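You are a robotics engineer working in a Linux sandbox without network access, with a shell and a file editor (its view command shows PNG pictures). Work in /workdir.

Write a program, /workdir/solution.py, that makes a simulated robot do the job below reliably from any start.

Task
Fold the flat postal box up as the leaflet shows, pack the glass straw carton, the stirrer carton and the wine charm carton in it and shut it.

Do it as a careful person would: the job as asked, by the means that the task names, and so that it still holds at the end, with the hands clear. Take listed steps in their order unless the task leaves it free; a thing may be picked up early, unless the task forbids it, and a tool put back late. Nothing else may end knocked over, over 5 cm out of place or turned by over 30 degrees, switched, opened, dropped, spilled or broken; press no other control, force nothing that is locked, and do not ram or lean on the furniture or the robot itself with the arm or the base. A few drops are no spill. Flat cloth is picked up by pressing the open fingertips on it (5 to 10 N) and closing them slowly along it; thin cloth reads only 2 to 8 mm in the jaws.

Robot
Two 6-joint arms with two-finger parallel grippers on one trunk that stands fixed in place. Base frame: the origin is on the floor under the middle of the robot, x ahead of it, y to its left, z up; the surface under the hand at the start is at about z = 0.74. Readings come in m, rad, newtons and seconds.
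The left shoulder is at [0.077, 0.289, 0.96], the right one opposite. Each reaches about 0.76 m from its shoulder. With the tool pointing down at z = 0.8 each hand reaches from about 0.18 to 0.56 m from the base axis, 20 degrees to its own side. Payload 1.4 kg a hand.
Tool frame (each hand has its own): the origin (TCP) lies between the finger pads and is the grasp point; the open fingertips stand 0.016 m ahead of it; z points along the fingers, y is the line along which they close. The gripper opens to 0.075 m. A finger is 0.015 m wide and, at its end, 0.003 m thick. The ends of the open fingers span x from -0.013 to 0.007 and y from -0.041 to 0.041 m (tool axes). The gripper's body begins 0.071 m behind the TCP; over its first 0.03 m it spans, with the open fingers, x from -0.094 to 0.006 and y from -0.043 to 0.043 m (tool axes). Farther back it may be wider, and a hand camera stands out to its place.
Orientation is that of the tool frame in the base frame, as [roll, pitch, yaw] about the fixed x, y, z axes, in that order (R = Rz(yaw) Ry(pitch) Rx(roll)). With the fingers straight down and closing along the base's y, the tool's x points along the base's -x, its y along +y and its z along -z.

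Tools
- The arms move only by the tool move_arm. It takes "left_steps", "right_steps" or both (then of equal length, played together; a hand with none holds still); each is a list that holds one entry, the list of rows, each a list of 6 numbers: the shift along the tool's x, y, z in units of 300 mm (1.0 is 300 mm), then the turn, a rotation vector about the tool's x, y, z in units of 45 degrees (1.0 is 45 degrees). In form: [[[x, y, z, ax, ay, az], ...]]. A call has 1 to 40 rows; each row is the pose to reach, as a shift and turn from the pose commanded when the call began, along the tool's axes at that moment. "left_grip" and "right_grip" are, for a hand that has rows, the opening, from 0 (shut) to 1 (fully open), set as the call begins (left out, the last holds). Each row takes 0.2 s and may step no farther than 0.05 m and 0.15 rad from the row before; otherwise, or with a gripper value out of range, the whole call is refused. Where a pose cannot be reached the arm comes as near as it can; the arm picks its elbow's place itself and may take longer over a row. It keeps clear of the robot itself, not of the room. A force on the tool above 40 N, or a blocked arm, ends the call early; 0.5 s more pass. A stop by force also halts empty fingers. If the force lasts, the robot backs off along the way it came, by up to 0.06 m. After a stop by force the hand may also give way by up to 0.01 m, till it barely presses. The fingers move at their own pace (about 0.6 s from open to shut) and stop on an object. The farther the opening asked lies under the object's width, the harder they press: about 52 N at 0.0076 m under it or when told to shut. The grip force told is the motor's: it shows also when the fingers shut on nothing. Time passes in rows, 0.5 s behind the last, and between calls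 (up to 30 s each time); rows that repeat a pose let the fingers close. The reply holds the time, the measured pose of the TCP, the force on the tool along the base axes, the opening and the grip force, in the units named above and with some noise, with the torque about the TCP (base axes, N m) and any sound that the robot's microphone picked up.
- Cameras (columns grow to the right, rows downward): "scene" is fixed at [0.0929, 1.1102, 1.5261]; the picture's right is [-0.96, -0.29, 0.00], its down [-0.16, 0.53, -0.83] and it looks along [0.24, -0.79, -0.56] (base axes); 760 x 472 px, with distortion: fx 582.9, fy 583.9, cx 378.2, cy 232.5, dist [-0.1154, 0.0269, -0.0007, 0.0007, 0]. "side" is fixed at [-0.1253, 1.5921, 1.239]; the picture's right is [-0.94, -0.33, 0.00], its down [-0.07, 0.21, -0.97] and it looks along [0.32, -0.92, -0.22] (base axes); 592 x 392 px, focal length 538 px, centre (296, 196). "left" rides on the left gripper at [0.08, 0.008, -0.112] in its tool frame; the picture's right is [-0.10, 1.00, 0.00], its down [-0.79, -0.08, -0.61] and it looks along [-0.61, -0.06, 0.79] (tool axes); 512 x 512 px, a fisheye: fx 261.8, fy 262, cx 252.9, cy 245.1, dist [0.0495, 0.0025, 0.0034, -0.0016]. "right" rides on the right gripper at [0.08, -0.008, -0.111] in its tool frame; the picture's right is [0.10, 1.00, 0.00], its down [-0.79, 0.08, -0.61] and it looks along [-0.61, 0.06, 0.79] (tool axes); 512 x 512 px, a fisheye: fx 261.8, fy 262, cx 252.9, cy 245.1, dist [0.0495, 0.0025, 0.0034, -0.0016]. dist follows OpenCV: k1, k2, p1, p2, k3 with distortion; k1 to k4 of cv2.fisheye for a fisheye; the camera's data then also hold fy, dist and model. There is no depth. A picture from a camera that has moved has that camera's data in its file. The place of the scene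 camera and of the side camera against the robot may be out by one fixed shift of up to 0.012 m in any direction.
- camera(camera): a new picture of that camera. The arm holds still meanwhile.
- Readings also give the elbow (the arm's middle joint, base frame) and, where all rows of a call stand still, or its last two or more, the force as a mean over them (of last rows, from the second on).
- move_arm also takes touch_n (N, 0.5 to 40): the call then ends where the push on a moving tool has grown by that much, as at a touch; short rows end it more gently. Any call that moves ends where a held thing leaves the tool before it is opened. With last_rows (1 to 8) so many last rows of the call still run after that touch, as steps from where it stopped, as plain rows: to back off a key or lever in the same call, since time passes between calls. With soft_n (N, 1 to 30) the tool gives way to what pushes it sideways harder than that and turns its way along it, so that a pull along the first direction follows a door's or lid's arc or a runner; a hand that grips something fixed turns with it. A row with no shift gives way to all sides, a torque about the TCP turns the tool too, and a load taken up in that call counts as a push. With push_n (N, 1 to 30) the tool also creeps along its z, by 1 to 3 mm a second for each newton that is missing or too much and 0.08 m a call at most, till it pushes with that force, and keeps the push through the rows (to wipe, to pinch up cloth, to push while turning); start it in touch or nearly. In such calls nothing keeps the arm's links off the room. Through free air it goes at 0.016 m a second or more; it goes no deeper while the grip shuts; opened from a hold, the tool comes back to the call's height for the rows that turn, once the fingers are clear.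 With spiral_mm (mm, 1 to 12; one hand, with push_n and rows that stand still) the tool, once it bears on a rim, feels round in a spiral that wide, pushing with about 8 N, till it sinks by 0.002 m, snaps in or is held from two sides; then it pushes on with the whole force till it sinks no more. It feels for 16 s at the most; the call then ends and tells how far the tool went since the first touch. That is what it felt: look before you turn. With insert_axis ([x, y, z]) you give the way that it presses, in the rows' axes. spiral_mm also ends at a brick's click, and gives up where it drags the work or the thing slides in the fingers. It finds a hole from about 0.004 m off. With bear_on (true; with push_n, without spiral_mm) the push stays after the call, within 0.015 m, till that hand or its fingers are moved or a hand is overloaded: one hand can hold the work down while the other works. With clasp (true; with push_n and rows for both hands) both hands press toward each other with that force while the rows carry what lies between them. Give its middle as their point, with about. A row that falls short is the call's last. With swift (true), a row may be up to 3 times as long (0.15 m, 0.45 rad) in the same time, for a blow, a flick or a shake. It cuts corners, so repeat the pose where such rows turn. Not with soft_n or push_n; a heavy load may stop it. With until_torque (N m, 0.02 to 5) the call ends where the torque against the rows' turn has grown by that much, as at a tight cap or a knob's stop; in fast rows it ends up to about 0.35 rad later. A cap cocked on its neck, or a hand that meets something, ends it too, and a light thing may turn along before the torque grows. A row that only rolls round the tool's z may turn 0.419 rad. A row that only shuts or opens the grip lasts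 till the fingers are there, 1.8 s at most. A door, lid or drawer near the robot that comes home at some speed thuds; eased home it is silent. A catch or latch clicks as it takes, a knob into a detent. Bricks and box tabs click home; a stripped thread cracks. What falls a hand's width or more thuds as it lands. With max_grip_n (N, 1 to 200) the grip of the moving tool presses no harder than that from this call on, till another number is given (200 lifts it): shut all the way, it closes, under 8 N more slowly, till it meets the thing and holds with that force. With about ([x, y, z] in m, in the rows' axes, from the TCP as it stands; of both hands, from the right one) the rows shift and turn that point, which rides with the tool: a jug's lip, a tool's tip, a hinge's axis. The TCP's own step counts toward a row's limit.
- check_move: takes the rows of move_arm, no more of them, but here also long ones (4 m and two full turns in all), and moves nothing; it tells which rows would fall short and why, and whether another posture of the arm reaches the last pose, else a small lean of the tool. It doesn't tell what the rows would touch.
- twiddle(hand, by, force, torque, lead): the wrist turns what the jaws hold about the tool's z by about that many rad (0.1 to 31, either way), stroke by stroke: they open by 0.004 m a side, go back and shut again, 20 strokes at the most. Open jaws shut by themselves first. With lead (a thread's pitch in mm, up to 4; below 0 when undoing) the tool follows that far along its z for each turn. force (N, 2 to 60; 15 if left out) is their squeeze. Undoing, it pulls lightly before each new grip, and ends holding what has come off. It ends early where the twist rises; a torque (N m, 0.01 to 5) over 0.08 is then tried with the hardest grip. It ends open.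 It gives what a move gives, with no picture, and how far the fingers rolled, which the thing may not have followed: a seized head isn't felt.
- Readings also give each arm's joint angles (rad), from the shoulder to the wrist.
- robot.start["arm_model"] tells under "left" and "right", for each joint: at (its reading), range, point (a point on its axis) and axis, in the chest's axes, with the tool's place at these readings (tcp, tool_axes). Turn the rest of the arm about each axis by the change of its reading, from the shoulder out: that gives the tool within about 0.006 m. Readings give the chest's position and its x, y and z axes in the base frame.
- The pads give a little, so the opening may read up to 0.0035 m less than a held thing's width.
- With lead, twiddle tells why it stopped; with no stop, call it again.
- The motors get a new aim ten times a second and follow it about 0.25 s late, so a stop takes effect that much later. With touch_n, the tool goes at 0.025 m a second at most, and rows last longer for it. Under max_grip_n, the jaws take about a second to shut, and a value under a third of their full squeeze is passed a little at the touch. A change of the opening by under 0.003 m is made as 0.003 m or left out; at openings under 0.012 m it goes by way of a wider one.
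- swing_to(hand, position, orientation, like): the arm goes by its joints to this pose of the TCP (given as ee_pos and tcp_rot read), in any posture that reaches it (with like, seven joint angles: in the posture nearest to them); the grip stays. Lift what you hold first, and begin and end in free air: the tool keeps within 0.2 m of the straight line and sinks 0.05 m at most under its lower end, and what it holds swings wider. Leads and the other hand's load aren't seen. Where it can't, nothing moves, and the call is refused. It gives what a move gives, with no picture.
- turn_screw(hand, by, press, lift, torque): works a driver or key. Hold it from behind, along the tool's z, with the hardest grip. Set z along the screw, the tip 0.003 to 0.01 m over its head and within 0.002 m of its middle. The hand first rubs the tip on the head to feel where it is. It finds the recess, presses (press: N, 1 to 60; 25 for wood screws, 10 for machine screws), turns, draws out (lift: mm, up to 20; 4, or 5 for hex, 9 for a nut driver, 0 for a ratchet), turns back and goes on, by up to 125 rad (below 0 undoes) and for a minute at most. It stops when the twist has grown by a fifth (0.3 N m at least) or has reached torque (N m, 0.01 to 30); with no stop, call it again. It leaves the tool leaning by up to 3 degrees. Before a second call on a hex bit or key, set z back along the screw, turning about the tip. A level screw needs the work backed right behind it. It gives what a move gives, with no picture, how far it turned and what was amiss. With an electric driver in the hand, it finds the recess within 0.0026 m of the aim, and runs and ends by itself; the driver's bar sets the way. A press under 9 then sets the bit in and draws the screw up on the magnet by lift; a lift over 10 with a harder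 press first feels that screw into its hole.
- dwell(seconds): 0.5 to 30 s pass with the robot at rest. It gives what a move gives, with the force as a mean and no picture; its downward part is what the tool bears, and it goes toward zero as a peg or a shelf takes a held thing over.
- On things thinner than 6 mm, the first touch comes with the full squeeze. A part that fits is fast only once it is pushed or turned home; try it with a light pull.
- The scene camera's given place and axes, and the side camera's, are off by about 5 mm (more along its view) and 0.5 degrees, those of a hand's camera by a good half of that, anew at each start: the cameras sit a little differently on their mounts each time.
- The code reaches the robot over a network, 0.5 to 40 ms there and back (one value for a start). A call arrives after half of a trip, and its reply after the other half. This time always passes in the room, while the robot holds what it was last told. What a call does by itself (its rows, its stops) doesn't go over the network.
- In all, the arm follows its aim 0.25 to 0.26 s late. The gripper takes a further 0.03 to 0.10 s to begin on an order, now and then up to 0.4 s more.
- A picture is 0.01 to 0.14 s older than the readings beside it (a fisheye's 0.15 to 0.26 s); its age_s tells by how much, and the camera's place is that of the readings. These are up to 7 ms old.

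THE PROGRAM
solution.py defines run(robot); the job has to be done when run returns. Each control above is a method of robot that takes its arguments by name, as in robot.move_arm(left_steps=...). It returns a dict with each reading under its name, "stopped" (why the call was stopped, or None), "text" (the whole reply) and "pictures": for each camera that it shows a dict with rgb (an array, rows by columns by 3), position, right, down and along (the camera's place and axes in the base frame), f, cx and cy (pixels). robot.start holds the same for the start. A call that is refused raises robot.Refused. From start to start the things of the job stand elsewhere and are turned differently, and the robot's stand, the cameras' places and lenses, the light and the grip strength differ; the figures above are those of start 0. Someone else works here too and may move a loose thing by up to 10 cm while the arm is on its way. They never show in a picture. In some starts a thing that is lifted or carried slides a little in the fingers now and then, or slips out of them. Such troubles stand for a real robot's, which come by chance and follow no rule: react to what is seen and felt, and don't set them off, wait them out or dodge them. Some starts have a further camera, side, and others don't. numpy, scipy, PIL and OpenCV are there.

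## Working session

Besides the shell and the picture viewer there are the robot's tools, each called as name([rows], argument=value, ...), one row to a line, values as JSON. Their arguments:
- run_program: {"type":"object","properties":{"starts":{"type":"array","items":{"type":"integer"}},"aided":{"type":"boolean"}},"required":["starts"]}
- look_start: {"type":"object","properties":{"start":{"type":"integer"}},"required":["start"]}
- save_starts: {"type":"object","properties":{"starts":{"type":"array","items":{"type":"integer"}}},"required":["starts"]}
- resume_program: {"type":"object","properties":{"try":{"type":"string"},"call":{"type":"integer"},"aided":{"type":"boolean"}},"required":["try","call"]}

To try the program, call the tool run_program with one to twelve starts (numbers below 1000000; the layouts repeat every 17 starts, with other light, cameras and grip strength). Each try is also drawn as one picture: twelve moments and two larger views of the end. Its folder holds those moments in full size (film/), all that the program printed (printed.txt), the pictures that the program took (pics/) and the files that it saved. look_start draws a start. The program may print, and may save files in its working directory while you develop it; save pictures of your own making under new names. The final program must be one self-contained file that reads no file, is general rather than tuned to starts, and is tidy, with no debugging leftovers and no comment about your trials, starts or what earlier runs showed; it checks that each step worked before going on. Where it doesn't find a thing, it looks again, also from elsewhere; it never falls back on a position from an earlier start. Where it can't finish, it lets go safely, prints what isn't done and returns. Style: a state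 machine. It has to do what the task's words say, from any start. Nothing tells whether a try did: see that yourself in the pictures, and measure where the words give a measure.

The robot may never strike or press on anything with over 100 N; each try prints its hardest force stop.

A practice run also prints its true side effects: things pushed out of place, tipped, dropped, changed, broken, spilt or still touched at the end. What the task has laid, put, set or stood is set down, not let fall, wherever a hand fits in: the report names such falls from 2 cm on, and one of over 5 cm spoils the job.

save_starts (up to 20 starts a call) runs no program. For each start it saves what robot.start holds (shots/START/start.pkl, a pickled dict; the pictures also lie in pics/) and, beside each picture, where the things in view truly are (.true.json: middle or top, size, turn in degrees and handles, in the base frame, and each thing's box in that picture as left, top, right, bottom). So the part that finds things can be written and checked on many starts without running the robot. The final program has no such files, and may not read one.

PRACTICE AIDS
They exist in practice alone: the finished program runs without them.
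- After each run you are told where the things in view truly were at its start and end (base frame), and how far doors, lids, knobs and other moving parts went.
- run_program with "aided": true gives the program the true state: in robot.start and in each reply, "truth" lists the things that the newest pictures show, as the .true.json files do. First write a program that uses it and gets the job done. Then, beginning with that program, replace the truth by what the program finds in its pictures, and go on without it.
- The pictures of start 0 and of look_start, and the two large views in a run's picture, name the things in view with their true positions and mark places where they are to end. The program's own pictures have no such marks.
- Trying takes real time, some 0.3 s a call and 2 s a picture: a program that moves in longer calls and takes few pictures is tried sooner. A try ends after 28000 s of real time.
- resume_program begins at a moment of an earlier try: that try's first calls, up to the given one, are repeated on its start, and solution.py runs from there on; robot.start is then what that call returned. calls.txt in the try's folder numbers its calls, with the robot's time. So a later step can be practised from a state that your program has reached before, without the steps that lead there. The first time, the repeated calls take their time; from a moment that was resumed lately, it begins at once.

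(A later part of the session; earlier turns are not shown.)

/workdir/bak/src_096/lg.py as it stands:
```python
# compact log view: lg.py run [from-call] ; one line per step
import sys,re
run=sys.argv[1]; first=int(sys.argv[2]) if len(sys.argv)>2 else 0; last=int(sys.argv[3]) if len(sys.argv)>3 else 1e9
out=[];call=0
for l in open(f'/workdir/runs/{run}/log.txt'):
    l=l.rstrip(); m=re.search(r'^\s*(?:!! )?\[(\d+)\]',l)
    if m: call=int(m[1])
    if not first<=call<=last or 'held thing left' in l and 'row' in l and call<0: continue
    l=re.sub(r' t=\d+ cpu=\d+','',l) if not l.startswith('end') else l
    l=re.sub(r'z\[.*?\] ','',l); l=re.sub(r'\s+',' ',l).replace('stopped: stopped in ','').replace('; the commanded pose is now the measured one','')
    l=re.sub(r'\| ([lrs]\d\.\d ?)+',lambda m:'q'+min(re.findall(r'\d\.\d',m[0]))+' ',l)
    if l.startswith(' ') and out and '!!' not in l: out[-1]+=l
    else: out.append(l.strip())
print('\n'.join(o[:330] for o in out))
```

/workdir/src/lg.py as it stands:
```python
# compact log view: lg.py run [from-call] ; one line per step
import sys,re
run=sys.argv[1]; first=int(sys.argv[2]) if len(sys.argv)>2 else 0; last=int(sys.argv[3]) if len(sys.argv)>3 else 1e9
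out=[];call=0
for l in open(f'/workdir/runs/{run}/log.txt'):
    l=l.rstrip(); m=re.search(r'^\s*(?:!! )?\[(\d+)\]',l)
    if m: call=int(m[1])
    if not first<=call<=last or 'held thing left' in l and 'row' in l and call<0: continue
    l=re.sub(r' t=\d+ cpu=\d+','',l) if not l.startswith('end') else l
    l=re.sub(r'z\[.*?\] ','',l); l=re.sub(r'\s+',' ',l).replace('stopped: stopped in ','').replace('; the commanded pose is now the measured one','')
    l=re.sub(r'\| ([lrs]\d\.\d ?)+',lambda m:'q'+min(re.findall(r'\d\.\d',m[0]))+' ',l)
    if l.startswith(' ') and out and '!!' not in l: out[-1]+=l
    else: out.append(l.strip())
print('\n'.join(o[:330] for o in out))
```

run_program(starts=[5,9,11,8], aided=true)

```text
start 5: the program ran to its end; ended at 1680 s after 938 calls; force stops 0; side effects: none; picture: runs/101_start5/film.png
truly, at the start (base frame, m): flat postal box middle [0.387, 0.286, 0.741], turned 26.0 degrees; glass straw carton middle [0.244, -0.133, 0.753], turned 90.0 degrees; flat postal box inside top [0.386, 0.287, 0.743], turned 26.0 degrees; stirrer carton middle [0.319, -0.137, 0.753], turned 87.0 degrees; wine charm carton middle [0.392, -0.142, 0.754], turned 84.0 degrees; flat postal box left side middle [0.272, 0.229, 0.741], turned to 0.0 degrees (shut 90.0, open 0.0); flat postal box left front ear middle [0.317, 0.137, 0.741], turned to -0.0 degrees (shut 90.0, open 0.0); flat postal box left back ear middle [0.227, 0.322, 0.741], turned to 0.0 degrees (shut 90.0, open 0.0); flat postal box front wall middle [0.433, 0.193, 0.741], turned to -0.0 degrees (shut 90.0, open 0.0); flat postal box wall top middle [0.446, 0.166, 0.741], turned to -0.0 degrees (shut 90.0, open 0.0); flat postal box inner wall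 middle [0.459, 0.14, 0.741], turned to 0.0 degrees (shut 90.0, open 0.0); flat postal box back wall middle [0.342, 0.379, 0.741], turned to -0.0 degrees (shut 90.0, open 0.0); yellow t-shirt middle [0.58, -0.378, 0.772], its own corners (two of the hem, then the upper outer ends) [[0.575, -0.299, 0.741], [0.583, -0.371, 0.741], [0.481, -0.427, 0.741], [0.656, -0.323, 0.741]], the middle of its top edge [0.557, -0.462, 0.745], 20% lying open; flat postal box left lid wing middle [0.192, 0.418, 0.741], turned to 0.0 degrees (shut 90.0, open 0.0); white order tray middle [0.319, -0.137, 0.746], turned 87.0 degrees; flat postal box right side middle [0.502, 0.342, 0.741], turned to 0.0 degrees (shut 90.0, open 0.0)
truly, at the end (base frame, m): flat postal box middle [0.382, 0.148, 0.741], turned -8.0 degrees; glass straw carton middle [0.381, 0.152, 0.752], turned 80.0 degrees; flat postal box inside top [0.382, 0.149, 0.743], turned -8.0 degrees; stirrer carton middle [0.425, 0.142, 0.752], turned 81.0 degrees; wine charm carton middle [0.327, 0.153, 0.753], turned 81.0 degrees; white order tray middle [0.317, -0.137, 0.746], turned 86.0 degrees; flat postal box left back ear middle [0.32, 0.229, 0.768], turned to 92.1 degrees (shut 90.0, open 0.0); flat postal box back wall middle [0.393, 0.224, 0.768], turned to 87.8 degrees (shut 90.0, open 0.0); flat postal box lid middle [0.383, 0.154, 0.794], turned to 92.4 degrees (shut 90.0, open 0.0); flat postal box right back ear middle [0.463, 0.209, 0.767], turned to 92.9 degrees (shut 90.0, open 0.0); flat postal box left lid wing middle [0.29, 0.164, 0.774], turned to 100.1 degrees (shut 90.0, open 0.0); flat postal box left side middle [0.281, 0.162, 0.768], turned to 89.8 degrees (shut 90.0, open 0.0); yellow t-shirt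 middle [0.58, -0.378, 0.772], its own corners (two of the hem, then the upper outer ends) [[0.575, -0.299, 0.741], [0.583, -0.371, 0.741], [0.481, -0.427, 0.741], [0.656, -0.323, 0.741]], the middle of its top edge [0.557, -0.462, 0.745], 20% lying open; flat postal box right lid wing middle [0.475, 0.139, 0.774], turned to 101.9 degrees (shut 90.0, open 0.0); flat postal box wall top middle [0.372, 0.075, 0.795], turned to 87.0 degrees (shut 90.0, open 0.0); flat postal box right side middle [0.482, 0.134, 0.768], turned to 91.1 degrees (shut 90.0, open 0.0)
truly, parts that move: flat postal box left side turns from 90 (shut) to 0 (open) degrees: 0 at the start, 0 to 157.4 on the way, 89.8 at the end; flat postal box left front ear turns from 90 (shut) to 0 (open) degrees: -0 at the start, -62.1 to 160.9 on the way, 89.6 at the end; flat postal box left back ear turns from 90 (shut) to 0 (open) degrees: 0 at the start, -66.6 to 161.1 on the way, 92.1 at the end; flat postal box front wall turns from 90 (shut) to 0 (open) degrees: -0 at the start, -2.7 to 90.6 on the way, 89.5 at the end; flat postal box wall top turns from 90 (shut) to 0 (open) degrees: -0 at the start, -0.3 to 98.8 on the way, 87 at the end; flat postal box inner wall turns from 90 (shut) to 0 (open) degrees: 0 at the start, 0 to 109.2 on the way, 92.2 at the end; flat postal box back wall turns from 90 (shut) to 0 (open) degrees: -0 at the start, -1.7 to 90.6 on the way, 87.8 at the end; flat postal box left lid wing turns from 90 (shut) to 0 (open) degrees: 0 at the start, 0 to 169.6 on the way, 100.1 at the end

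start 9: the program ran to its end; ended at 1918 s after 1064 calls; force stops 0; side effects: none; picture: runs/101_start9/film.png
truly, at the start (base frame, m): flat postal box middle [0.425, 0.162, 0.741], turned -11.0 degrees; glass straw carton middle [0.324, -0.163, 0.753], turned 88.0 degrees; flat postal box inside top [0.425, 0.164, 0.743], turned -11.0 degrees; stirrer carton middle [0.399, -0.17, 0.753], turned 85.0 degrees; wine charm carton middle [0.472, -0.176, 0.754], turned 82.0 degrees; white order tray middle [0.399, -0.17, 0.746], turned 85.0 degrees; flat postal box inner wall middle [0.393, 0.003, 0.741], turned to 0.0 degrees (shut 90.0, open 0.0); flat postal box wall top middle [0.399, 0.032, 0.741], turned to -0.0 degrees (shut 90.0, open 0.0); flat postal box left front ear middle [0.279, 0.086, 0.741], turned to -0.0 degrees (shut 90.0, open 0.0); flat postal box front wall middle [0.405, 0.061, 0.741], turned to -0.0 degrees (shut 90.0, open 0.0); flat postal box left side middle [0.299, 0.187, 0.741], turned to 0.0 degrees (shut 90.0, open 0.0); flat postal box right front ear middle [0.531, 0.037, 0.741], turned to -0.0 degrees (shut 90.0, open 0.0); flat postal box left back ear middle [0.319, 0.288, 0.741], turned to 0.0 degrees (shut 90.0, open 0.0); flat postal box back wall middle [0.444, 0.264, 0.741], turned to -0.0 degrees (shut 90.0, open 0.0); flat postal box right side middle [0.55, 0.138, 0.741], turned to 0.0 degrees (shut 90.0, open 0.0); flat postal box left lid wing middle [0.349, 0.386, 0.741], turned to 0.0 degrees (shut 90.0, open 0.0)
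truly, at the end (base frame, m): flat postal box middle [0.382, 0.147, 0.741], turned -9.0 degrees; glass straw carton middle [0.379, 0.148, 0.752], turned 80.0 degrees; flat postal box inside top [0.382, 0.149, 0.743], turned -9.0 degrees; stirrer carton middle [0.428, 0.139, 0.752], turned 81.0 degrees; wine charm carton middle [0.325, 0.155, 0.753], turned 81.0 degrees; white order tray middle [0.399, -0.17, 0.746], turned 85.0 degrees; flat postal box left back ear middle [0.321, 0.229, 0.768], turned to 91.8 degrees (shut 90.0, open 0.0); flat postal box back wall middle [0.393, 0.224, 0.768], turned to 87.9 degrees (shut 90.0, open 0.0); flat postal box lid middle [0.383, 0.154, 0.793], turned to 93.3 degrees (shut 90.0, open 0.0); flat postal box right back ear middle [0.463, 0.208, 0.767], turned to 92.5 degrees (shut 90.0, open 0.0); flat postal box left lid wing middle [0.29, 0.165, 0.773], turned to 100.5 degrees (shut 90.0, open 0.0); flat postal box left side middle [0.281, 0.162, 0.768], turned to 89.8 degrees (shut 90.0, open 0.0); flat postal box wall top middle [0.371, 0.074, 0.795], turned to 86.2 degrees (shut 90.0, open 0.0); flat postal box right lid wing middle [0.476, 0.137, 0.773], turned to 95.0 degrees (shut 90.0, open 0.0); flat postal box right side middle [0.481, 0.132, 0.768], turned to 91.2 degrees (shut 90.0, open 0.0); flat postal box front wall middle [0.37, 0.071, 0.768], turned to 89.5 degrees (shut 90.0, open 0.0)
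truly, parts that move: flat postal box inner wall turns from 90 (shut) to 0 (open) degrees: 0 at the start, -0.1 to 108.8 on the way, 93.1 at the end; flat postal box wall top turns from 90 (shut) to 0 (open) degrees: -0 at the start, -0.3 to 98.5 on the way, 86.2 at the end; flat postal box left front ear turns from 90 (shut) to 0 (open) degrees: -0 at the start, -48 to 160.5 on the way, 89.6 at the end; flat postal box front wall turns from 90 (shut) to 0 (open) degrees: -0 at the start, -2.6 to 90.7 on the way, 89.5 at the end; flat postal box left side turns from 90 (shut) to 0 (open) degrees: 0 at the start, 0 to 151.9 on the way, 89.8 at the end; flat postal box right front ear turns from 90 (shut) to 0 (open) degrees: -0 at the start, -74.7 to 161.4 on the way, 89.6 at the end; flat postal box left back ear turns from 90 (shut) to 0 (open) degrees: 0 at the start, -45.8 to 161.4 on the way, 91.8 at the end; flat postal box back wall turns from 90 (shut) to 0 (open) degrees: -0 at the start, -1.6 to 90.6 on the way, 87.9 at the end

start 11: the program ran to its end; ended at 1697 s after 928 calls; force stops 0; side effects: none; picture: runs/101_start11/film.png
truly, at the start (base frame, m): flat postal box middle [0.409, 0.198, 0.741], turned 41.0 degrees; glass straw carton middle [0.498, -0.192, 0.753], turned -110.0 degrees; flat postal box inside top [0.408, 0.199, 0.743], turned 41.0 degrees; stirrer carton middle [0.429, -0.162, 0.753], turned -113.0 degrees; wine charm carton middle [0.362, -0.134, 0.754], turned -116.0 degrees; flat postal box left side middle [0.312, 0.114, 0.741], turned to 0.0 degrees (shut 90.0, open 0.0); flat postal box back wall middle [0.342, 0.276, 0.741], turned to -0.0 degrees (shut 90.0, open 0.0); flat postal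 box left back ear middle [0.245, 0.192, 0.741], turned to 0.0 degrees (shut 90.0, open 0.0); white order tray middle [0.429, -0.162, 0.746], turned -113.0 degrees; flat postal box front wall middle [0.477, 0.12, 0.741], turned to -0.0 degrees (shut 90.0, open 0.0); flat postal box left front ear middle [0.38, 0.037, 0.741], turned to -0.0 degrees (shut 90.0, open 0.0); flat postal box wall top middle [0.497, 0.097, 0.741], turned to -0.0 degrees (shut 90.0, open 0.0); flat postal box right side middle [0.506, 0.282, 0.741], turned to 0.0 degrees (shut 90.0, open 0.0); flat postal box lid middle [0.278, 0.35, 0.741], turned to -0.0 degrees (shut 90.0, open 0.0); flat postal box inner wall middle [0.516, 0.075, 0.741], turned to 0.0 degrees (shut 90.0, open 0.0); flat postal box left lid wing middle [0.187, 0.276, 0.741], turned to 0.0 degrees (shut 90.0, open 0.0)
truly, at the end (base frame, m): flat postal box middle [0.382, 0.149, 0.741], turned -9.0 degrees; glass straw carton middle [0.381, 0.15, 0.752], turned -99.0 degrees; flat postal box inside top [0.382, 0.151, 0.743], turned -9.0 degrees; stirrer carton middle [0.427, 0.139, 0.752], turned -99.0 degrees; wine charm carton middle [0.325, 0.159, 0.753], turned -98.0 degrees; white order tray middle [0.428, -0.162, 0.746], turned -113.0 degrees; flat postal box left back ear middle [0.321, 0.231, 0.768], turned to 92.1 degrees (shut 90.0, open 0.0); flat postal box back wall middle [0.394, 0.226, 0.768], turned to 87.9 degrees (shut 90.0, open 0.0); flat postal box lid middle [0.383, 0.156, 0.794], turned to 92.8 degrees (shut 90.0, open 0.0); flat postal box right back ear middle [0.464, 0.209, 0.768], turned to 92.6 degrees (shut 90.0, open 0.0); flat postal box left lid wing middle [0.29, 0.167, 0.774], turned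 to 100.1 degrees (shut 90.0, open 0.0); flat postal box left side middle [0.281, 0.164, 0.768], turned to 89.8 degrees (shut 90.0, open 0.0); flat postal box right lid wing middle [0.475, 0.139, 0.774], turned to 99.1 degrees (shut 90.0, open 0.0); flat postal box wall top middle [0.371, 0.076, 0.795], turned to 86.5 degrees (shut 90.0, open 0.0); flat postal box right side middle [0.482, 0.134, 0.768], turned to 90.8 degrees (shut 90.0, open 0.0); yellow t-shirt middle [0.579, -0.428, 0.772], its own corners (two of the hem, then the upper outer ends) [[0.575, -0.349, 0.741], [0.583, -0.421, 0.741], [0.481, -0.477, 0.741], [0.656, -0.373, 0.741]], the middle of its top edge [0.557, -0.512, 0.745], 20% lying open
truly, parts that move: flat postal box left side turns from 90 (shut) to 0 (open) degrees: 0 at the start, 0 to 155.7 on the way, 89.8 at the end; flat postal box back wall turns from 90 (shut) to 0 (open) degrees: -0 at the start, -0.7 to 90.6 on the way, 87.9 at the end; flat postal box left back ear turns from 90 (shut) to 0 (open) degrees: 0 at the start, -61.4 to 160.8 on the way, 92.1 at the end; flat postal box front wall turns from 90 (shut) to 0 (open) degrees: -0 at the start, -1.4 to 90.6 on the way, 89.5 at the end; flat postal box left front ear turns from 90 (shut) to 0 (open) degrees: -0 at the start, -56.4 to 160.9 on the way, 89.6 at the end; flat postal box wall top turns from 90 (shut) to 0 (open) degrees: -0 at the start, -0.3 to 98.4 on the way, 86.5 at the end; flat postal box right side turns from 90 (shut) to 0 (open) degrees: 0 at the start, 0 to 160.6 on the way, 90.8 at the end; flat postal box lid turns from 90 (shut) to 0 (open) degrees: -0 at the start, -1.5 to 93 on the way, 92.8 at the end

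start 8: the program ran to its end; ended at 2340 s after 1335 calls; force stops 0; side effects: none; picture: runs/101_start8/film.png
truly, at the start (base frame, m): flat postal box middle [0.482, 0.202, 0.741], turned -23.0 degrees; glass straw carton middle [0.349, -0.181, 0.753], turned 88.0 degrees; flat postal box inside top [0.483, 0.204, 0.743], turned -23.0 degrees; stirrer carton middle [0.424, -0.187, 0.753], turned 85.0 degrees; wine charm carton middle [0.497, -0.194, 0.754], turned 82.0 degrees; flat postal box left front ear middle [0.324, 0.158, 0.741], turned to -0.0 degrees (shut 90.0, open 0.0); white order tray middle [0.424, -0.187, 0.746], turned 85.0 degrees; flat postal box wall top middle [0.43, 0.08, 0.741], turned to -0.0 degrees (shut 90.0, open 0.0); flat postal box inner wall middle [0.418, 0.053, 0.741], turned to 0.0 degrees (shut 90.0, open 0.0); flat postal box front wall middle [0.442, 0.107, 0.741], turned to -0.0 degrees (shut 90.0, open 0.0); flat postal box left side middle [0.364, 0.253, 0.741], turned to 0.0 degrees (shut 90.0, open 0.0); flat postal box left back ear middle [0.405, 0.347, 0.741], turned to 0.0 degrees (shut 90.0, open 0.0); flat postal box right front ear middle [0.56, 0.058, 0.741], turned to -0.0 degrees (shut 90.0, open 0.0); flat postal box back wall middle [0.523, 0.297, 0.741], turned to -0.0 degrees (shut 90.0, open 0.0); flat postal box right side middle [0.6, 0.152, 0.741], turned to 0.0 degrees (shut 90.0, open 0.0); flat postal box left lid wing middle [0.455, 0.436, 0.741], turned to 0.0 degrees (shut 90.0, open 0.0)
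truly, at the end (base frame, m): flat postal box middle [0.498, 0.269, 0.741], turned -78.0 degrees; glass straw carton middle [0.501, 0.268, 0.752], turned 13.0 degrees; flat postal box inside top [0.5, 0.269, 0.743], turned -78.0 degrees; stirrer carton middle [0.502, 0.221, 0.752], turned 13.0 degrees; wine charm carton middle [0.484, 0.316, 0.753], turned 13.0 degrees; flat postal box left front ear middle [0.414, 0.324, 0.767], turned to 94.7 degrees (shut 90.0, open 0.0); flat postal box inner wall middle [0.41, 0.249, 0.793], turned to 62.9 degrees (shut 90.0, open 0.0); flat postal box left side middle [0.477, 0.367, 0.768], turned to 91.1 degrees (shut 90.0, open 0.0); flat postal box wall top middle [0.386, 0.244, 0.781], turned to 55.6 degrees (shut 90.0, open 0.0); white order tray middle [0.424, -0.187, 0.746], turned 85.0 degrees; flat postal box left lid wing middle [0.602, 0.386, 0.84], turned to 101.5 degrees (shut 90.0, open 0.0); flat postal box lid flap middle [0.644, 0.301, 0.917], turned to 55.5 degrees (shut 90.0, open 0.0); flat postal box front wall middle [0.404, 0.248, 0.76], turned to 42.5 degrees (shut 90.0, open 0.0); flat postal box left back ear middle [0.554, 0.354, 0.767], turned to 90.2 degrees (shut 90.0, open 0.0); flat postal box right front ear middle [0.445, 0.184, 0.767], turned to 95.7 degrees (shut 90.0, open 0.0); flat postal box lid middle [0.639, 0.3, 0.831], turned to 51.5 degrees (shut 90.0, open 0.0)
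truly, parts that move: flat postal box left front ear turns from 90 (shut) to 0 (open) degrees: -0 at the start, -51 to 160.6 on the way, 94.7 at the end; flat postal box wall top turns from 90 (shut) to 0 (open) degrees: -0 at the start, -0.4 to 98.6 on the way, 55.6 at the end; flat postal box inner wall turns from 90 (shut) to 0 (open) degrees: 0 at the start, -0.1 to 109.3 on the way, 62.9 at the end; flat postal box front wall turns from 90 (shut) to 0 (open) degrees: -0 at the start, -2.6 to 90.7 on the way, 42.5 at the end; flat postal box left side turns from 90 (shut) to 0 (open) degrees: 0 at the start, 0 to 154.1 on the way, 91.1 at the end; flat postal box left back ear turns from 90 (shut) to 0 (open) degrees: 0 at the start, -51.4 to 161.5 on the way, 90.2 at the end; flat postal box right front ear turns from 90 (shut) to 0 (open) degrees: -0 at the start, -73.6 to 161.6 on the way, 95.7 at the end; flat postal box back wall turns from 90 (shut) to 0 (open) degrees: -0 at the start, -2.4 to 91.1 on the way, 5.6 at the end
```

```bash
cd /workdir; python3 src/lg.py 101_start8
```

```text
[8] search True s1.1 l0.9 r0.6 err -8 -1 -0.5 [40] calibrate True 13 s1.1 l1.1 l1.1 l1.0 l1.0 r1.0 r0.9 r0.9 l0.9 l0.9 r0.8 r0.8 r0.6 err -4 0 -0.1
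[40] lifting side_l plan 2.0 l at [ 0.48 0.2 66.81] -> ^27 | side_l 10/10 q0.7 err -3 1 0.1
[62] lifting side_l plan 2.0 l at [ 0.48 0.2 66.86] -> ^38 | side_l 18/17 q0.7 err -3 1 0.1
[84] folding side_l plan 1.7 l at [ 0.48 0.2 66.71] -> ^154 ^0 ^0 | side_l 90/91 ear_lf -25/-25 ear_lb -26/-25 q0.8 err -4 -1 -0.1
[134] lifting side_r
[134] sliding the box -> ^91 | side_l 90/90 q0.9 err -5 -0 -0.1 plan 2.0 l at [ 0.39 0.15 29.98] -> ^28 | side_r 8/11 q0.8 err -4 0 -0.1
[173] lifting side_r plan 2.0 l at [ 0.39 0.15 30.21] -> ^37 | side_r 16/16 q0.8 err -4 0 -0.1
[196] lifting side_r plan 2.0 l at [ 0.39 0.15 30.16] -> ^39 | side_r 16/18 q0.8 err -4 0 -0.2
[219] lifting side_r plan 2.0 l at [ 0.39 0.16 29.99] -> ^43 | side_r 18/20 q0.8 err -5 0 -0.4
[242] folding side_r plan 1.9 r at [ 0.38 0.16 29.75] -> ^160 ^0 ^0 | side_r 90/92 ear_rf -36/-37 ear_rb -37/-37 q0.6 err -5 0 -0.2
[291] bending ear_lf
[291] sliding the box -> ^90 | side_l 89/89 q1.0 err -5 0 -0.1 plan 1.5 l at [ 0.41 0.17 81.46] -> ^161 | ear_lf 95/96 q0.9 err -4 0 0.1
[333] bending ear_rf
[333] sliding the box -> ^91 | side_l 90/90 q1.1 err -5 1 0.3 plan 1.3 r at [ 0.38 0.15 58.2 ] -> ^114 | ear_rf 65/66 q0.7 err -5 -0 0.1
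[372] bending ear_rf plan 1.2 l at [ 0.38 0.15 58.18] -> ^162 | ear_rf 95/96 q0.8 err -6 -1 -0.1
[396] bending ear_lb plan 1.8 l at [ 0.38 0.15 58.07] -> ^162 | ear_lb 96/96 q0.8 err -5 -1 -0.1
[420] bending ear_rb
[420] sliding the box -> ^91 | side_l 90/90 q1.0 err -6 -1 -0.0 plan 1.4 l at [ 0.41 0.17 93.02] -> ^161 | ear_rb 96/96 q0.8 err -4 -0 -0.0
[461] bending front plan 1.9 l at [ 0.42 0.17 92.24] -> ^37 | front 18/18 q1.2 err -5 -0 0.3
[479] rolling the front wall [514] row 2 (right hand): the held thing left the tool [517] row 2 (right hand): the held thing left the tool [520] row 1 (right hand): the held thing left the tool [521] row 1 (right hand): the held thing left the tool [523] row 1 (right hand): the held thing left the tool plan 1.5 r at [ 0.41 0.17 
[539] seating the front wall plan 2.0 l at [ 0.41 0.18 92.83] -> ^90 | front 90/90 top 86/70 inner 94/108 q1.2 err -6 -0 0.1
[553] seating the front wall plan 2.0 l at [ 0.41 0.18 92.86] -> ^90 | front 90/90 top 86/70 inner 94/107 q1.1 err -6 0 0.0
[566] seating the front wall plan 2.0 l at [ 0.41 0.18 92.77] -> ^90 | front 90/90 top 86/70 inner 94/107 q1.1 err -6 0 -0.0
[579] lifting wing_l plan 2.0 l at [ 0.41 0.18 92.73] -> ^31 | top 85/70 inner 93/105 wing_l 11/12 q0.9 err -4 1 0.1
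[601] lifting wing_l plan 2.0 l at [ 0.41 0.18 92.71] -> ^45 | top 85/70 inner 93/64 wing_l 21/22 q0.7 err -4 1 0.1
[623] folding wing_l
[623] sliding the box -> ^92 | side_r 92/92 front 97/52 top 90/54 inner 99/63 q0.8 err -4 0 0.1 plan 1.7 r at [ 0.54 0.13 159. ] -> ^172 | front 97/52 top 89/54 inner 99/63 wing_l 103/102 q0.8 err -4 -1 0.2
[676] lifting wing_r plan 2.0 l at [ 0.54 0.13 159.1 ] -> ^33 | front 98/52 top 88/54 inner 100/63 wing_r 13/14 q1.0 err -5 -2 -0.1
[699] lifting wing_r plan 2.0 l at [ 0.54 0.13 158.91] -> ^47 | front 98/52 top 87/54 inner 100/63 wing_r 22/22 q1.0 err -5 -3 0.1
[721] folding wing_r plan 1.8 l at [ 0.54 0.13 158.86] -> ^170 | front 99/52 top 87/54 inner 101/63 wing_r 99/101 q0.9 err -2 -0 0.5
[758] raising the back wall
[758] sliding the box [775] view 112 right does not fit [778] search True l1.3 l1.4 l1.3 s0.9 r0.4 err -5 1 -0.3 -> ^90 | side_l 90/90 front 98/52 top 82/54 inner 104/63 | err -5 1 -0.3 [783] view 115 right does not fit [786] search True s1.0 l1.0 err -2 0 -0.2 plan 0.7 l at [ 0.41 0.17 82.55] -> ^80 ^6 | front 97/47 top 81/57 i
[817] bending flap plan 1.0 l at [ 0.41 0.17 82.47] -> ^136 | front 97/46 top 80/57 inner 103/64 flap 85/80 q0.7 err -3 2 -0.1
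[843] packing the glass straw carton [847] glass s True err [-5. -3. 0.] 0 tilt 0 grip slid [-4. 0. 0.] [0. 0. 0.] [857] right hand out of reac: row 1 (row 1: the arm can't take that pose from this posture; short by 0.0 m and 0.07 rad)
[863] packing the stirrer carton
[863] sliding the box plan 1.0 r at [ 0.41 0.17 82.31] -> ^91 | side_l 88/88 front 98/46 top 79/57 inner 104/63 q0.5 err -5 0 -0.0 [886] stirrer True err [-5. -2. 0.] 0 tilt 0 [893] view 133 right does not fit [896] search True s1.2 l1.1 err -3 -1 -0.1 grip slid [-4.8 0. 0. ] [0. 0. 0.] [899] right hand out of reac: row 1 (row 1
[908] packing the wine charm carton [912] wine ch True err [-5. -0. 0.] 1 tilt 0 [919] view 140 right does not fit [922] search True l1.0 s0.9 err -3 -0 -0.0 grip slid [0. 0. 0.] [0. 0. 0.]
[931] shutting the lid [977] view 146 left does not fit [980] search True r0.3 r1.0 l1.1 s0.6 err -1 -0 7.4 [983] view 149 left does not fit [986] search True s0.9 err 2 1 -165.3 [989] view 152 right does not fit [992] search False err -5 -21 -157.8
!! [992] In state shut: the box is not where it was.
[992] getting over troubles [998] search False err -28 -77 -163.3 [1004] search False err -28 -77 -163.3 [1010] search False err -28 -77 -163.3
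!! [1010] In state recover: the box is not to be seen.
[1010] getting over troubles [1016] search False err -28 -77 -163.3 [1022] search False err -28 -77 -163.3 [1028] search False err -28 -77 -163.3
!! [1028] In state recover: the box is not to be seen.
[1028] getting over troubles [1034] search False err -28 -77 -163.3 [1040] search False err -28 -77 -163.3 [1046] search False err -28 -77 -163.3
!! [1046] In state recover: the box is not to be seen.
[1046] getting over troubles [1052] search False err -28 -77 -163.3 [1058] search False err -28 -77 -163.3 [1064] search False err -28 -77 -163.3
!! [1064] In state recover: the box is not to be seen.
[1064] getting over troubles [1070] search True l0.7 err 158 -130 -178.4 [1073] view 194 left does not fit [1076] search False err 138 -124 -174.6
!! [1076] In state recover: the box is not where it was.
[1076] getting over troubles [1082] search False err 130 -126 -168.4 [1088] search True l0.9 err 136 -151 -0.6 [1091] view 203 left does not fit [1094] search True l0.6 s0.3 err 5 -203 178.3 [1097] view 206 right does not fit [1100] search True l0.6 err 5 -203 178.4 [1103] view 209 right does not fit [1106] search True l0.6 s0.3
!! [1112] In state recover: the box is not where it was.
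[1112] getting over troubles [1118] search False err -0 -227 174.7 [1124] search False err -0 -227 174.7 [1130] search False err -0 -227 174.7
!! [1130] In state recover: the box is not to be seen.
[1130] getting over troubles [1136] search True s0.7 err 84 -189 98.3 [1139] view 227 right does not fit [1142] search True s0.7 err 84 -189 97.8 [1145] view 230 right does not fit [1148] search True s0.7 err 84 -189 97.5 [1151] view 233 right does not fit [1154] search False err 84 -189 97.5
!! [1154] In state recover: the box is not where it was.
[1154] getting over troubles [1160] search True s0.7 err 84 -188 97.6 [1163] view 239 right does not fit [1166] search False err 84 -188 97.6
!! [1166] In state recover: the box is not where it was.
[1166] getting over troubles [1172] search True s0.7 err 83 -188 97.6 [1175] view 245 right does not fit [1178] search False err 83 -188 97.6
!! [1178] In state recover: the box is not where it was.
[1178] getting over troubles [1184] search True s0.7 err 84 -188 97.5 [1187] view 251 right does not fit [1190] search False err 84 -188 97.5
!! [1190] In state recover: the box is not where it was.
[1190] getting over troubles [1196] search True s0.7 err 83 -188 97.1 [1199] view 257 right does not fit [1202] search False err 83 -188 97.1
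!! [1202] In state recover: the box is not where it was.
[1202] getting over troubles [1208] search True s0.7 err 83 -187 97.5 [1211] view 263 right does not fit [1214] search False err 83 -187 97.5
!! [1214] In state recover: the box is not where it was.
[1214] getting over troubles [1220] search True s0.7 err 83 -187 97.5 [1223] view 269 right does not fit [1226] search False err 83 -187 97.5
!! [1226] In state recover: the box is not where it was.
[1226] getting over troubles [1232] search True s0.7 err 83 -187 97.6 [1235] view 275 right does not fit [1238] search False err 83 -187 97.6
!! [1238] In state recover: the box is not where it was.
[1238] getting over troubles [1244] search True s0.7 err 83 -187 97.5 [1247] view 281 right does not fit [1250] search False err 83 -187 97.5
!! [1250] In state recover: the box is not where it was.
[1250] getting over troubles [1256] search True s0.7 err 83 -187 97.4 [1259] view 287 right does not fit [1262] search False err 83 -187 97.4
!! [1262] In state recover: the box is not where it was.
[1262] getting over troubles [1268] search True s0.7 err 78 -156 96.6 [1271] view 293 right does not fit [1274] search True s0.6 err 83 -186 97.7 [1277] view 296 right does not fit [1280] search False err 83 -186 97.7
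!! [1280] In state recover: the box is not where it was.
[1280] getting over troubles [1286] search True s0.6 err 83 -187 97.5 [1289] view 302 right does not fit [1292] search False err 83 -187 97.5
!! [1292] In state recover: the box is not where it was.
[1292] getting over troubles [1298] search True s0.6 err 83 -187 97.4 [1301] view 308 right does not fit [1304] search False err 83 -187 97.4
!! [1304] In state recover: the box is not where it was.
[1304] getting over troubles [1310] search True s0.6 err 83 -186 97.6 [1313] view 314 right does not fit [1316] search True s0.6 err 82 -186 97.3 [1319] view 317 right does not fit [1322] search True s0.6 err 81 -185 97.3 [1325] view 320 right does not fit [1328] search True s0.6 err 83 -186 97.5 [1331] view 323 right does not f
end [1335] t=2340 cpu=355 ear_lf=95 top=56 inner=63 front=42 side_l=91 ear_lb=90 ear_rf=96 back=6 side_r=92 wing_l=102 lid=52 flap=56 ear_rb=90 wing_r=100
```

```bash
cd /workdir; python3 src/lg.py 101_start5; echo; python3 src/lg.py 101_start9 | cut -c1-200
```

```text
[8] search True s0.8 r0.7 l0.6 err -0 2 0.5 [40] calibrate True 13 l1.1 r1.0 l1.0 l1.0 r0.9 l0.9 l0.9 r0.9 r0.9 r0.9 s0.8 r0.7 l0.6 err 1 2 0.3
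[40] lifting side_l plan 2.0 l at [ 0.39 0.29 116.3 ] -> ^27 | side_l 9/10 q0.5 err 1 3 0.5
[62] lifting side_l plan 2.0 l at [ 0.39 0.29 116.41] -> ^39 | side_l 16/17 q0.5 err 1 3 0.4
[84] lifting side_l plan 2.0 l at [ 0.39 0.29 116.46] -> ^46 | side_l 22/23 q0.5 err 2 3 0.3
[106] folding side_l plan 0.9 r at [ 0.38 0.29 116.44] -> ^157 ^0 ^0 | side_l 90/90 ear_lf -32/-32 ear_lb -34/-34 q0.7 err 1 2 0.3
[153] lifting side_r
[153] sliding the box -> ^90 | side_l 88/90 q1.0 err 1 1 0.1 plan 1.9 l at [ 0.41 0.15 30.51] -> ^28 | side_r 8/10 q0.9 err 2 2 0.3
[192] lifting side_r plan 1.9 l at [ 0.41 0.15 30.49] -> ^39 | side_r 16/17 q0.8 err 2 2 0.2
[215] lifting side_r plan 1.9 l at [ 0.41 0.15 30.48] -> ^46 | side_r 21/22 q0.8 err 2 2 0.2
[238] folding side_r plan 1.9 r at [ 0.41 0.15 30.32] -> ^161 ^0 ^0 | side_r 90/92 ear_rf -39/-39 ear_rb -38/-39 q0.6 err 2 3 0.2
[285] bending ear_lf
[285] sliding the box -> ^89 | side_l 88/89 q0.9 err 1 2 0.3 plan 1.5 l at [ 0.41 0.17 81.94] -> ^161 | ear_lf 94/96 q1.0 err 2 3 0.3
[327] bending ear_rf
[327] sliding the box -> ^90 | side_l 88/88 q0.9 err 1 3 0.2 plan 1.2 r at [ 0.33 0.2 58.07] -> ^115 | ear_rf 66/67 q0.8 err 1 2 0.4
[366] bending ear_rf plan 1.2 r at [ 0.33 0.2 58.23] -> ^158 | ear_rf 92/94 q0.9 err 2 2 0.5
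[389] bending ear_lb plan 1.8 l at [ 0.33 0.19 55.99] -> ^161 | ear_lb 95/96 q0.8 err 1 3 0.3
[414] bending ear_rb
[414] sliding the box -> ^90 | side_r 88/89 q0.9 err 1 3 0.1 plan 1.2 l at [ 0.41 0.17 93.15] -> ^162 | ear_rb 96/96 q0.8 err 2 3 0.3
[455] bending front plan 1.9 l at [ 0.41 0.17 92.06] -> ^37 | front 18/18 q1.2 err 2 3 0.6
[473] rolling the front wall [505] row 3 (right hand): the held thing left the tool [509] row 2 (right hand): the held thing left the tool [513] row 1 (right hand): the held thing left the tool plan 1.5 r at [ 0.41 0.18 92.52] -> ^91 | front 91/90 q0.9 err 2 2 0.6
[530] seating the front wall [536] heard: click, click plan 2.0 l at [ 0.41 0.18 92.64] -> ^90 | front 90/90 q1.0 err 2 3 0.4
[544] lifting wing_l plan 2.0 l at [ 0.41 0.18 92.66] -> ^32 | wing_l 10/13 q0.8 err 4 2 0.3
[566] lifting wing_l plan 2.0 l at [ 0.41 0.18 92.53] -> ^46 | wing_l 21/22 q0.8 err 4 2 0.6
[588] folding wing_l
[588] sliding the box -> ^91 | side_l 90/91 q0.8 err 3 1 0.4 plan 1.9 r at [ 0.55 0.13 159.33] -> ^170 | wing_l 100/100 q0.8 err 2 2 0.6
[640] lifting wing_r plan 2.0 l at [ 0.55 0.13 159.47] -> ^34 | wing_r 13/14 q0.8 err 1 1 0.2
[663] lifting wing_r plan 2.0 l at [ 0.55 0.13 158.9 ] -> ^48 | wing_r 22/24 q0.9 err 1 0 -0.1
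[685] folding wing_r plan 1.7 l at [ 0.55 0.13 158.54] -> ^172 | wing_r 102/102 q0.7 err 3 2 0.2
[722] raising the back wall
[722] sliding the box -> ^91 | side_l 89/90 q0.7 err 2 1 -0.0 plan 0.9 l at [ 0.4 0.17 82.26] -> ^83 ^4 | back 36/36 lid -0/-0 q0.7 err 2 3 2.8
[775] bending flap plan 0.9 l at [ 0.4 0.17 81.71] -> ^136 | flap 84/80 q0.7 err 4 3 0.3
[801] packing the glass straw carton [805] glass s True err [3. 1. 0.] -0 tilt 0 grip slid [0. 0. 0.] [0. 0. 0.]
[819] packing the stirrer carton
[819] sliding the box plan 1.2 r at [ 0.41 0.18 81. ] -> ^90 | side_l 88/90 q1.0 err 1 2 0.3 [841] stirrer True err [4. 1. 0.] 1 tilt 0
!! [844] In state pack: the jaws missed the stirrer carton.
[844] getting over troubles
[849] packing the stirrer carton [853] stirrer True err [ 2. -0. 0.] 1 tilt 0
!! [853] In state pack: the stirrer carton has been moved.
[853] getting over troubles
[856] packing the stirrer carton [860] stirrer True err [3. 1. 0.] 1 tilt 0 grip slid [0. 0. 0.] [0. 0. 0.]
[874] packing the wine charm carton [878] wine ch True err [2. 1. 0.] -0 tilt 0 grip slid [-5.4 0. 0. ] [0. 0. 0.]
[894] shutting the lid plan 1.3 r at [ 0.38 0.15 82.39] plan 1.5 r at [ 0.38 0.15 82.31] plan 1.5 r at [ 0.38 0.15 82.33] plan 1.3 r at [ 0.38 0.15 82.32] plan 1.5 l at [ 0.38 0.15 82.28] -> ^91 ^93 ^104 | back 91/88 lid 91/92 flap 88/87 q0.5 err 3 5 0.4
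end [938] t=1680 cpu=62 side_l=90 ear_lf=90 ear_lb=92 front=90 top=87 inner=92 back=88 wing_l=100 side_r=91 lid=92 ear_rb=93 wing_r=102 flap=87 ear_rf=90

[8] search True s0.8 l0.7 r0.7 err -7 3 -0.0 [41] calibrate True 13 r1.1 r1.0 l1.0 l1.0 r1.0 l1.0 r0.9 r0.9 l0.8 s0.8 l0.7 l0.7 r0.7 err -2 1 0.1
[41] lifting side_l plan 2.0 l at [ 0.42 0.16 79.07] -> ^26 | side_l 8/9 q0.8 err -2 2 0.1
[63] lifting side_l plan 2.0 l at [ 0.42 0.16 79.1 ] -> ^35 | side_l 14/15 q0.5 err -2 1 0.1
[86] lifting side_l plan 2.0 l at [ 0.42 0.16 78.96] -> ^34 | side_l 14/15 q0.5 err -1 1 0.0
[107] lifting side_l plan 2.0 l at [ 0.43 0.16 78.87] -> ^41 | side_l 18/19 q0.5 err -1 1 0.0
[129] folding side_l plan 1.4 l at [ 0.43 0.16 78.7 ] -> ^152 ^-0 ^0 | side_l 87/89 ear_lf -22/-24 ear_lb -24/-24 q0.7 err -2 1 0.0
[180] lifting side_r
[180] sliding the box -> ^89 | side_l 86/87 q0.6 err -1 1 -0.1 plan 2.0 l at [ 0.39 0.15 30.06] -> ^26 | side_r 8/9 q0.6 err -1 1 -0.1
[219] lifting side_r plan 2.0 l at [ 0.39 0.15 30.1 ] -> ^33 | side_r 12/12 q0.7 err -1 1 -0.2
[242] lifting side_r plan 2.0 l at [ 0.39 0.16 30.08] -> ^38 | side_r 16/16 q0.8 err -1 1 -0.2
[265] lifting side_r plan 2.0 l at [ 0.39 0.16 30.09] -> ^40 | side_r 17/18 q0.8 err -1 1 0.2
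[288] lifting side_r plan 2.0 l at [ 0.38 0.17 29.98] -> ^38 | side_r 18/18 q0.7 err -1 1 -0.2
[310] folding side_r plan 1.9 r at [ 0.38 0.17 29.61] -> ^160 ^0 ^0 | side_r 90/91 ear_rf -36/-37 ear_rb -38/-37 q0.6 err -2 1 0.0
[360] bending ear_lf
[360] sliding the box -> ^86 | side_l 84/85 q0.6 err -2 1 -0.0 plan 1.5 l at [ 0.41 0.17 81.94] -> ^160 | ear_lf 94/95 q1.0 err -2 1 0.0
[402] bending ear_rf
[402] sliding the box -> ^90 | side_l 86/88 q0.8 err -2 2 0.1 plan 1.3 r at [ 0.36 0.17 58.19] -> ^115 | ear_rf 66/67 q0.8 err -2 1 0.1
[441] bending ear_rf plan 1.2 l at [ 0.36 0.17 58.31] -> ^161 | ear_rf 95/96 q0.7 err -3 0 -0.1
[465] bending ear_lb [471] right hand out of reac: row 11 (row 11: the arm would meet the robot's body; short by 0.009 m and 0.035 rad) plan 1.8 l at [ 0.36 0.17 58.21] -> ^161 | ear_lb 96/96 q0.7 err
[491] bending ear_rb
[491] sliding the box -> ^90 | side_l 88/88 q0.8 err -3 0 -0.2 plan 1.4 l at [ 0.38 0.14 93.13] -> ^162 | ear_rb 96/96 q0.5 err -1 2 -0.0
[533] bending front plan 2.0 r at [ 0.39 0.14 92.23] -> ^37 | front 18/18 q0.7 err -2 2 0.2
[550] rolling the front wall [587] row 2 (right hand): the held thing left the tool plan 1.7 r at [ 0.39 0.15 92.72] -> ^91 | front 90/90 q1.0 err -1 0 0.3
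[607] seating the front wall [614] heard: click, click plan 2.0 l at [ 0.39 0.16 92.29] -> ^90 | front 90/90 q0.7 err -2 1 0.5
[622] lifting wing_l plan 2.0 l at [ 0.39 0.16 92.4 ] -> ^16 | wing_l 5/5 q0.9 err -4 1 0.3
[642] lifting wing_l plan 2.0 l at [ 0.39 0.16 91.96] -> ^33 | wing_l 9/14 q0.5 err -3 1 0.1
[664] lifting wing_l plan 2.0 l at [ 0.39 0.16 92. ] -> ^48 | wing_l 19/23 q0.5 err -2 0 -0.1
[686] folding wing_l
[686] sliding the box -> ^92 | side_r 95/92 q0.7 err -3 -0 -0.4 plan 1.7 r at [ 0.54 0.13 158.49] -> ^171 | wing_l 101/101 q0.9 err -3 1 0.3
[738] lifting wing_r plan 2.0 l at [ 0.54 0.13 159.14] -> ^34 | wing_r 13/14 q0.8 err -2 -1 -0.2
[761] lifting wing_r plan 2.0 l at [ 0.54 0.13 158.59] -> ^34 | wing_r 14/15 q0.7 err -2 -2 -0.4
[781] lifting wing_r plan 2.0 l at [ 0.54 0.13 158.66] -> ^39 | wing_r 17/18 q0.7 err -1 -3 -0.8
[803] lifting wing_r plan 2.0 l at [ 0.54 0.12 159.94] -> ^46 | wing_r 19/21 q0.8 err -1 -3 -0.7
[825] folding wing_r plan 1.8 l at [ 0.54 0.12 160.72] -> ^162 | inner 101/93 wing_r 98/96 q0.9 err 0 -2 -0.7
[862] raising the back wall
[862] sliding the box -> ^90 | side_l 88/90 q0.5 err -2 -2 -0.1 plan 1.0 l at [ 0.41 0.17 82.13] -> ^75 ^7 | back 32/32 lid -1/-0 q0.6 err -2 -1 -0.1
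[915] bending flap plan 1.0 l at [ 0.41 0.17 81.22] -> ^135 | flap 84/79 q0.5 err -1 -0 -0.2
[938] packing the glass straw carton [942] glass s True err [-2. -4. 0.] 0 tilt 0 grip slid [-6.5 0. 0. ] [0. 0. 0.] [952] right hand out of reac: row 1 (row 1: the arm can't take that pose from this 
[958] packing the stirrer carton
[958] sliding the box plan 1.2 r at [ 0.41 0.17 81.2 ] -> ^90 | side_l 88/89 top 78/86 inner 103/93 q0.6 err -2 -0 0.2 [981] stirrer True err [-1. -3. 0.] 0 tilt 0 grip slid [-3.3 0. 0. ] [0. 0. 0.] [
[997] packing the wine charm carton [1001] wine ch True err [-2. -2. 0.] 0 tilt 0 grip slid [-3.8 0. 0. ] [0. 0. 0.] [1011] right hand out of reac: row 1 (row 1: the arm can't take that pose from this
[1019] shutting the lid plan 1.4 r at [ 0.38 0.15 81.64] plan 1.3 r at [ 0.38 0.15 81.46] plan 1.5 l at [ 0.38 0.15 81.7 ] -> ^91 ^94 ^104 | top 78/86 inner 105/93 back 91/88 lid 89/93 flap 66/86 q0.4
end [1064] t=1918 cpu=69 inner=93 top=86 ear_lf=90 front=90 side_l=90 ear_rf=90 ear_lb=92 back=88 side_r=91 wing_l=100 lid=93 flap=86 wing_r=95 ear_rb=92
```

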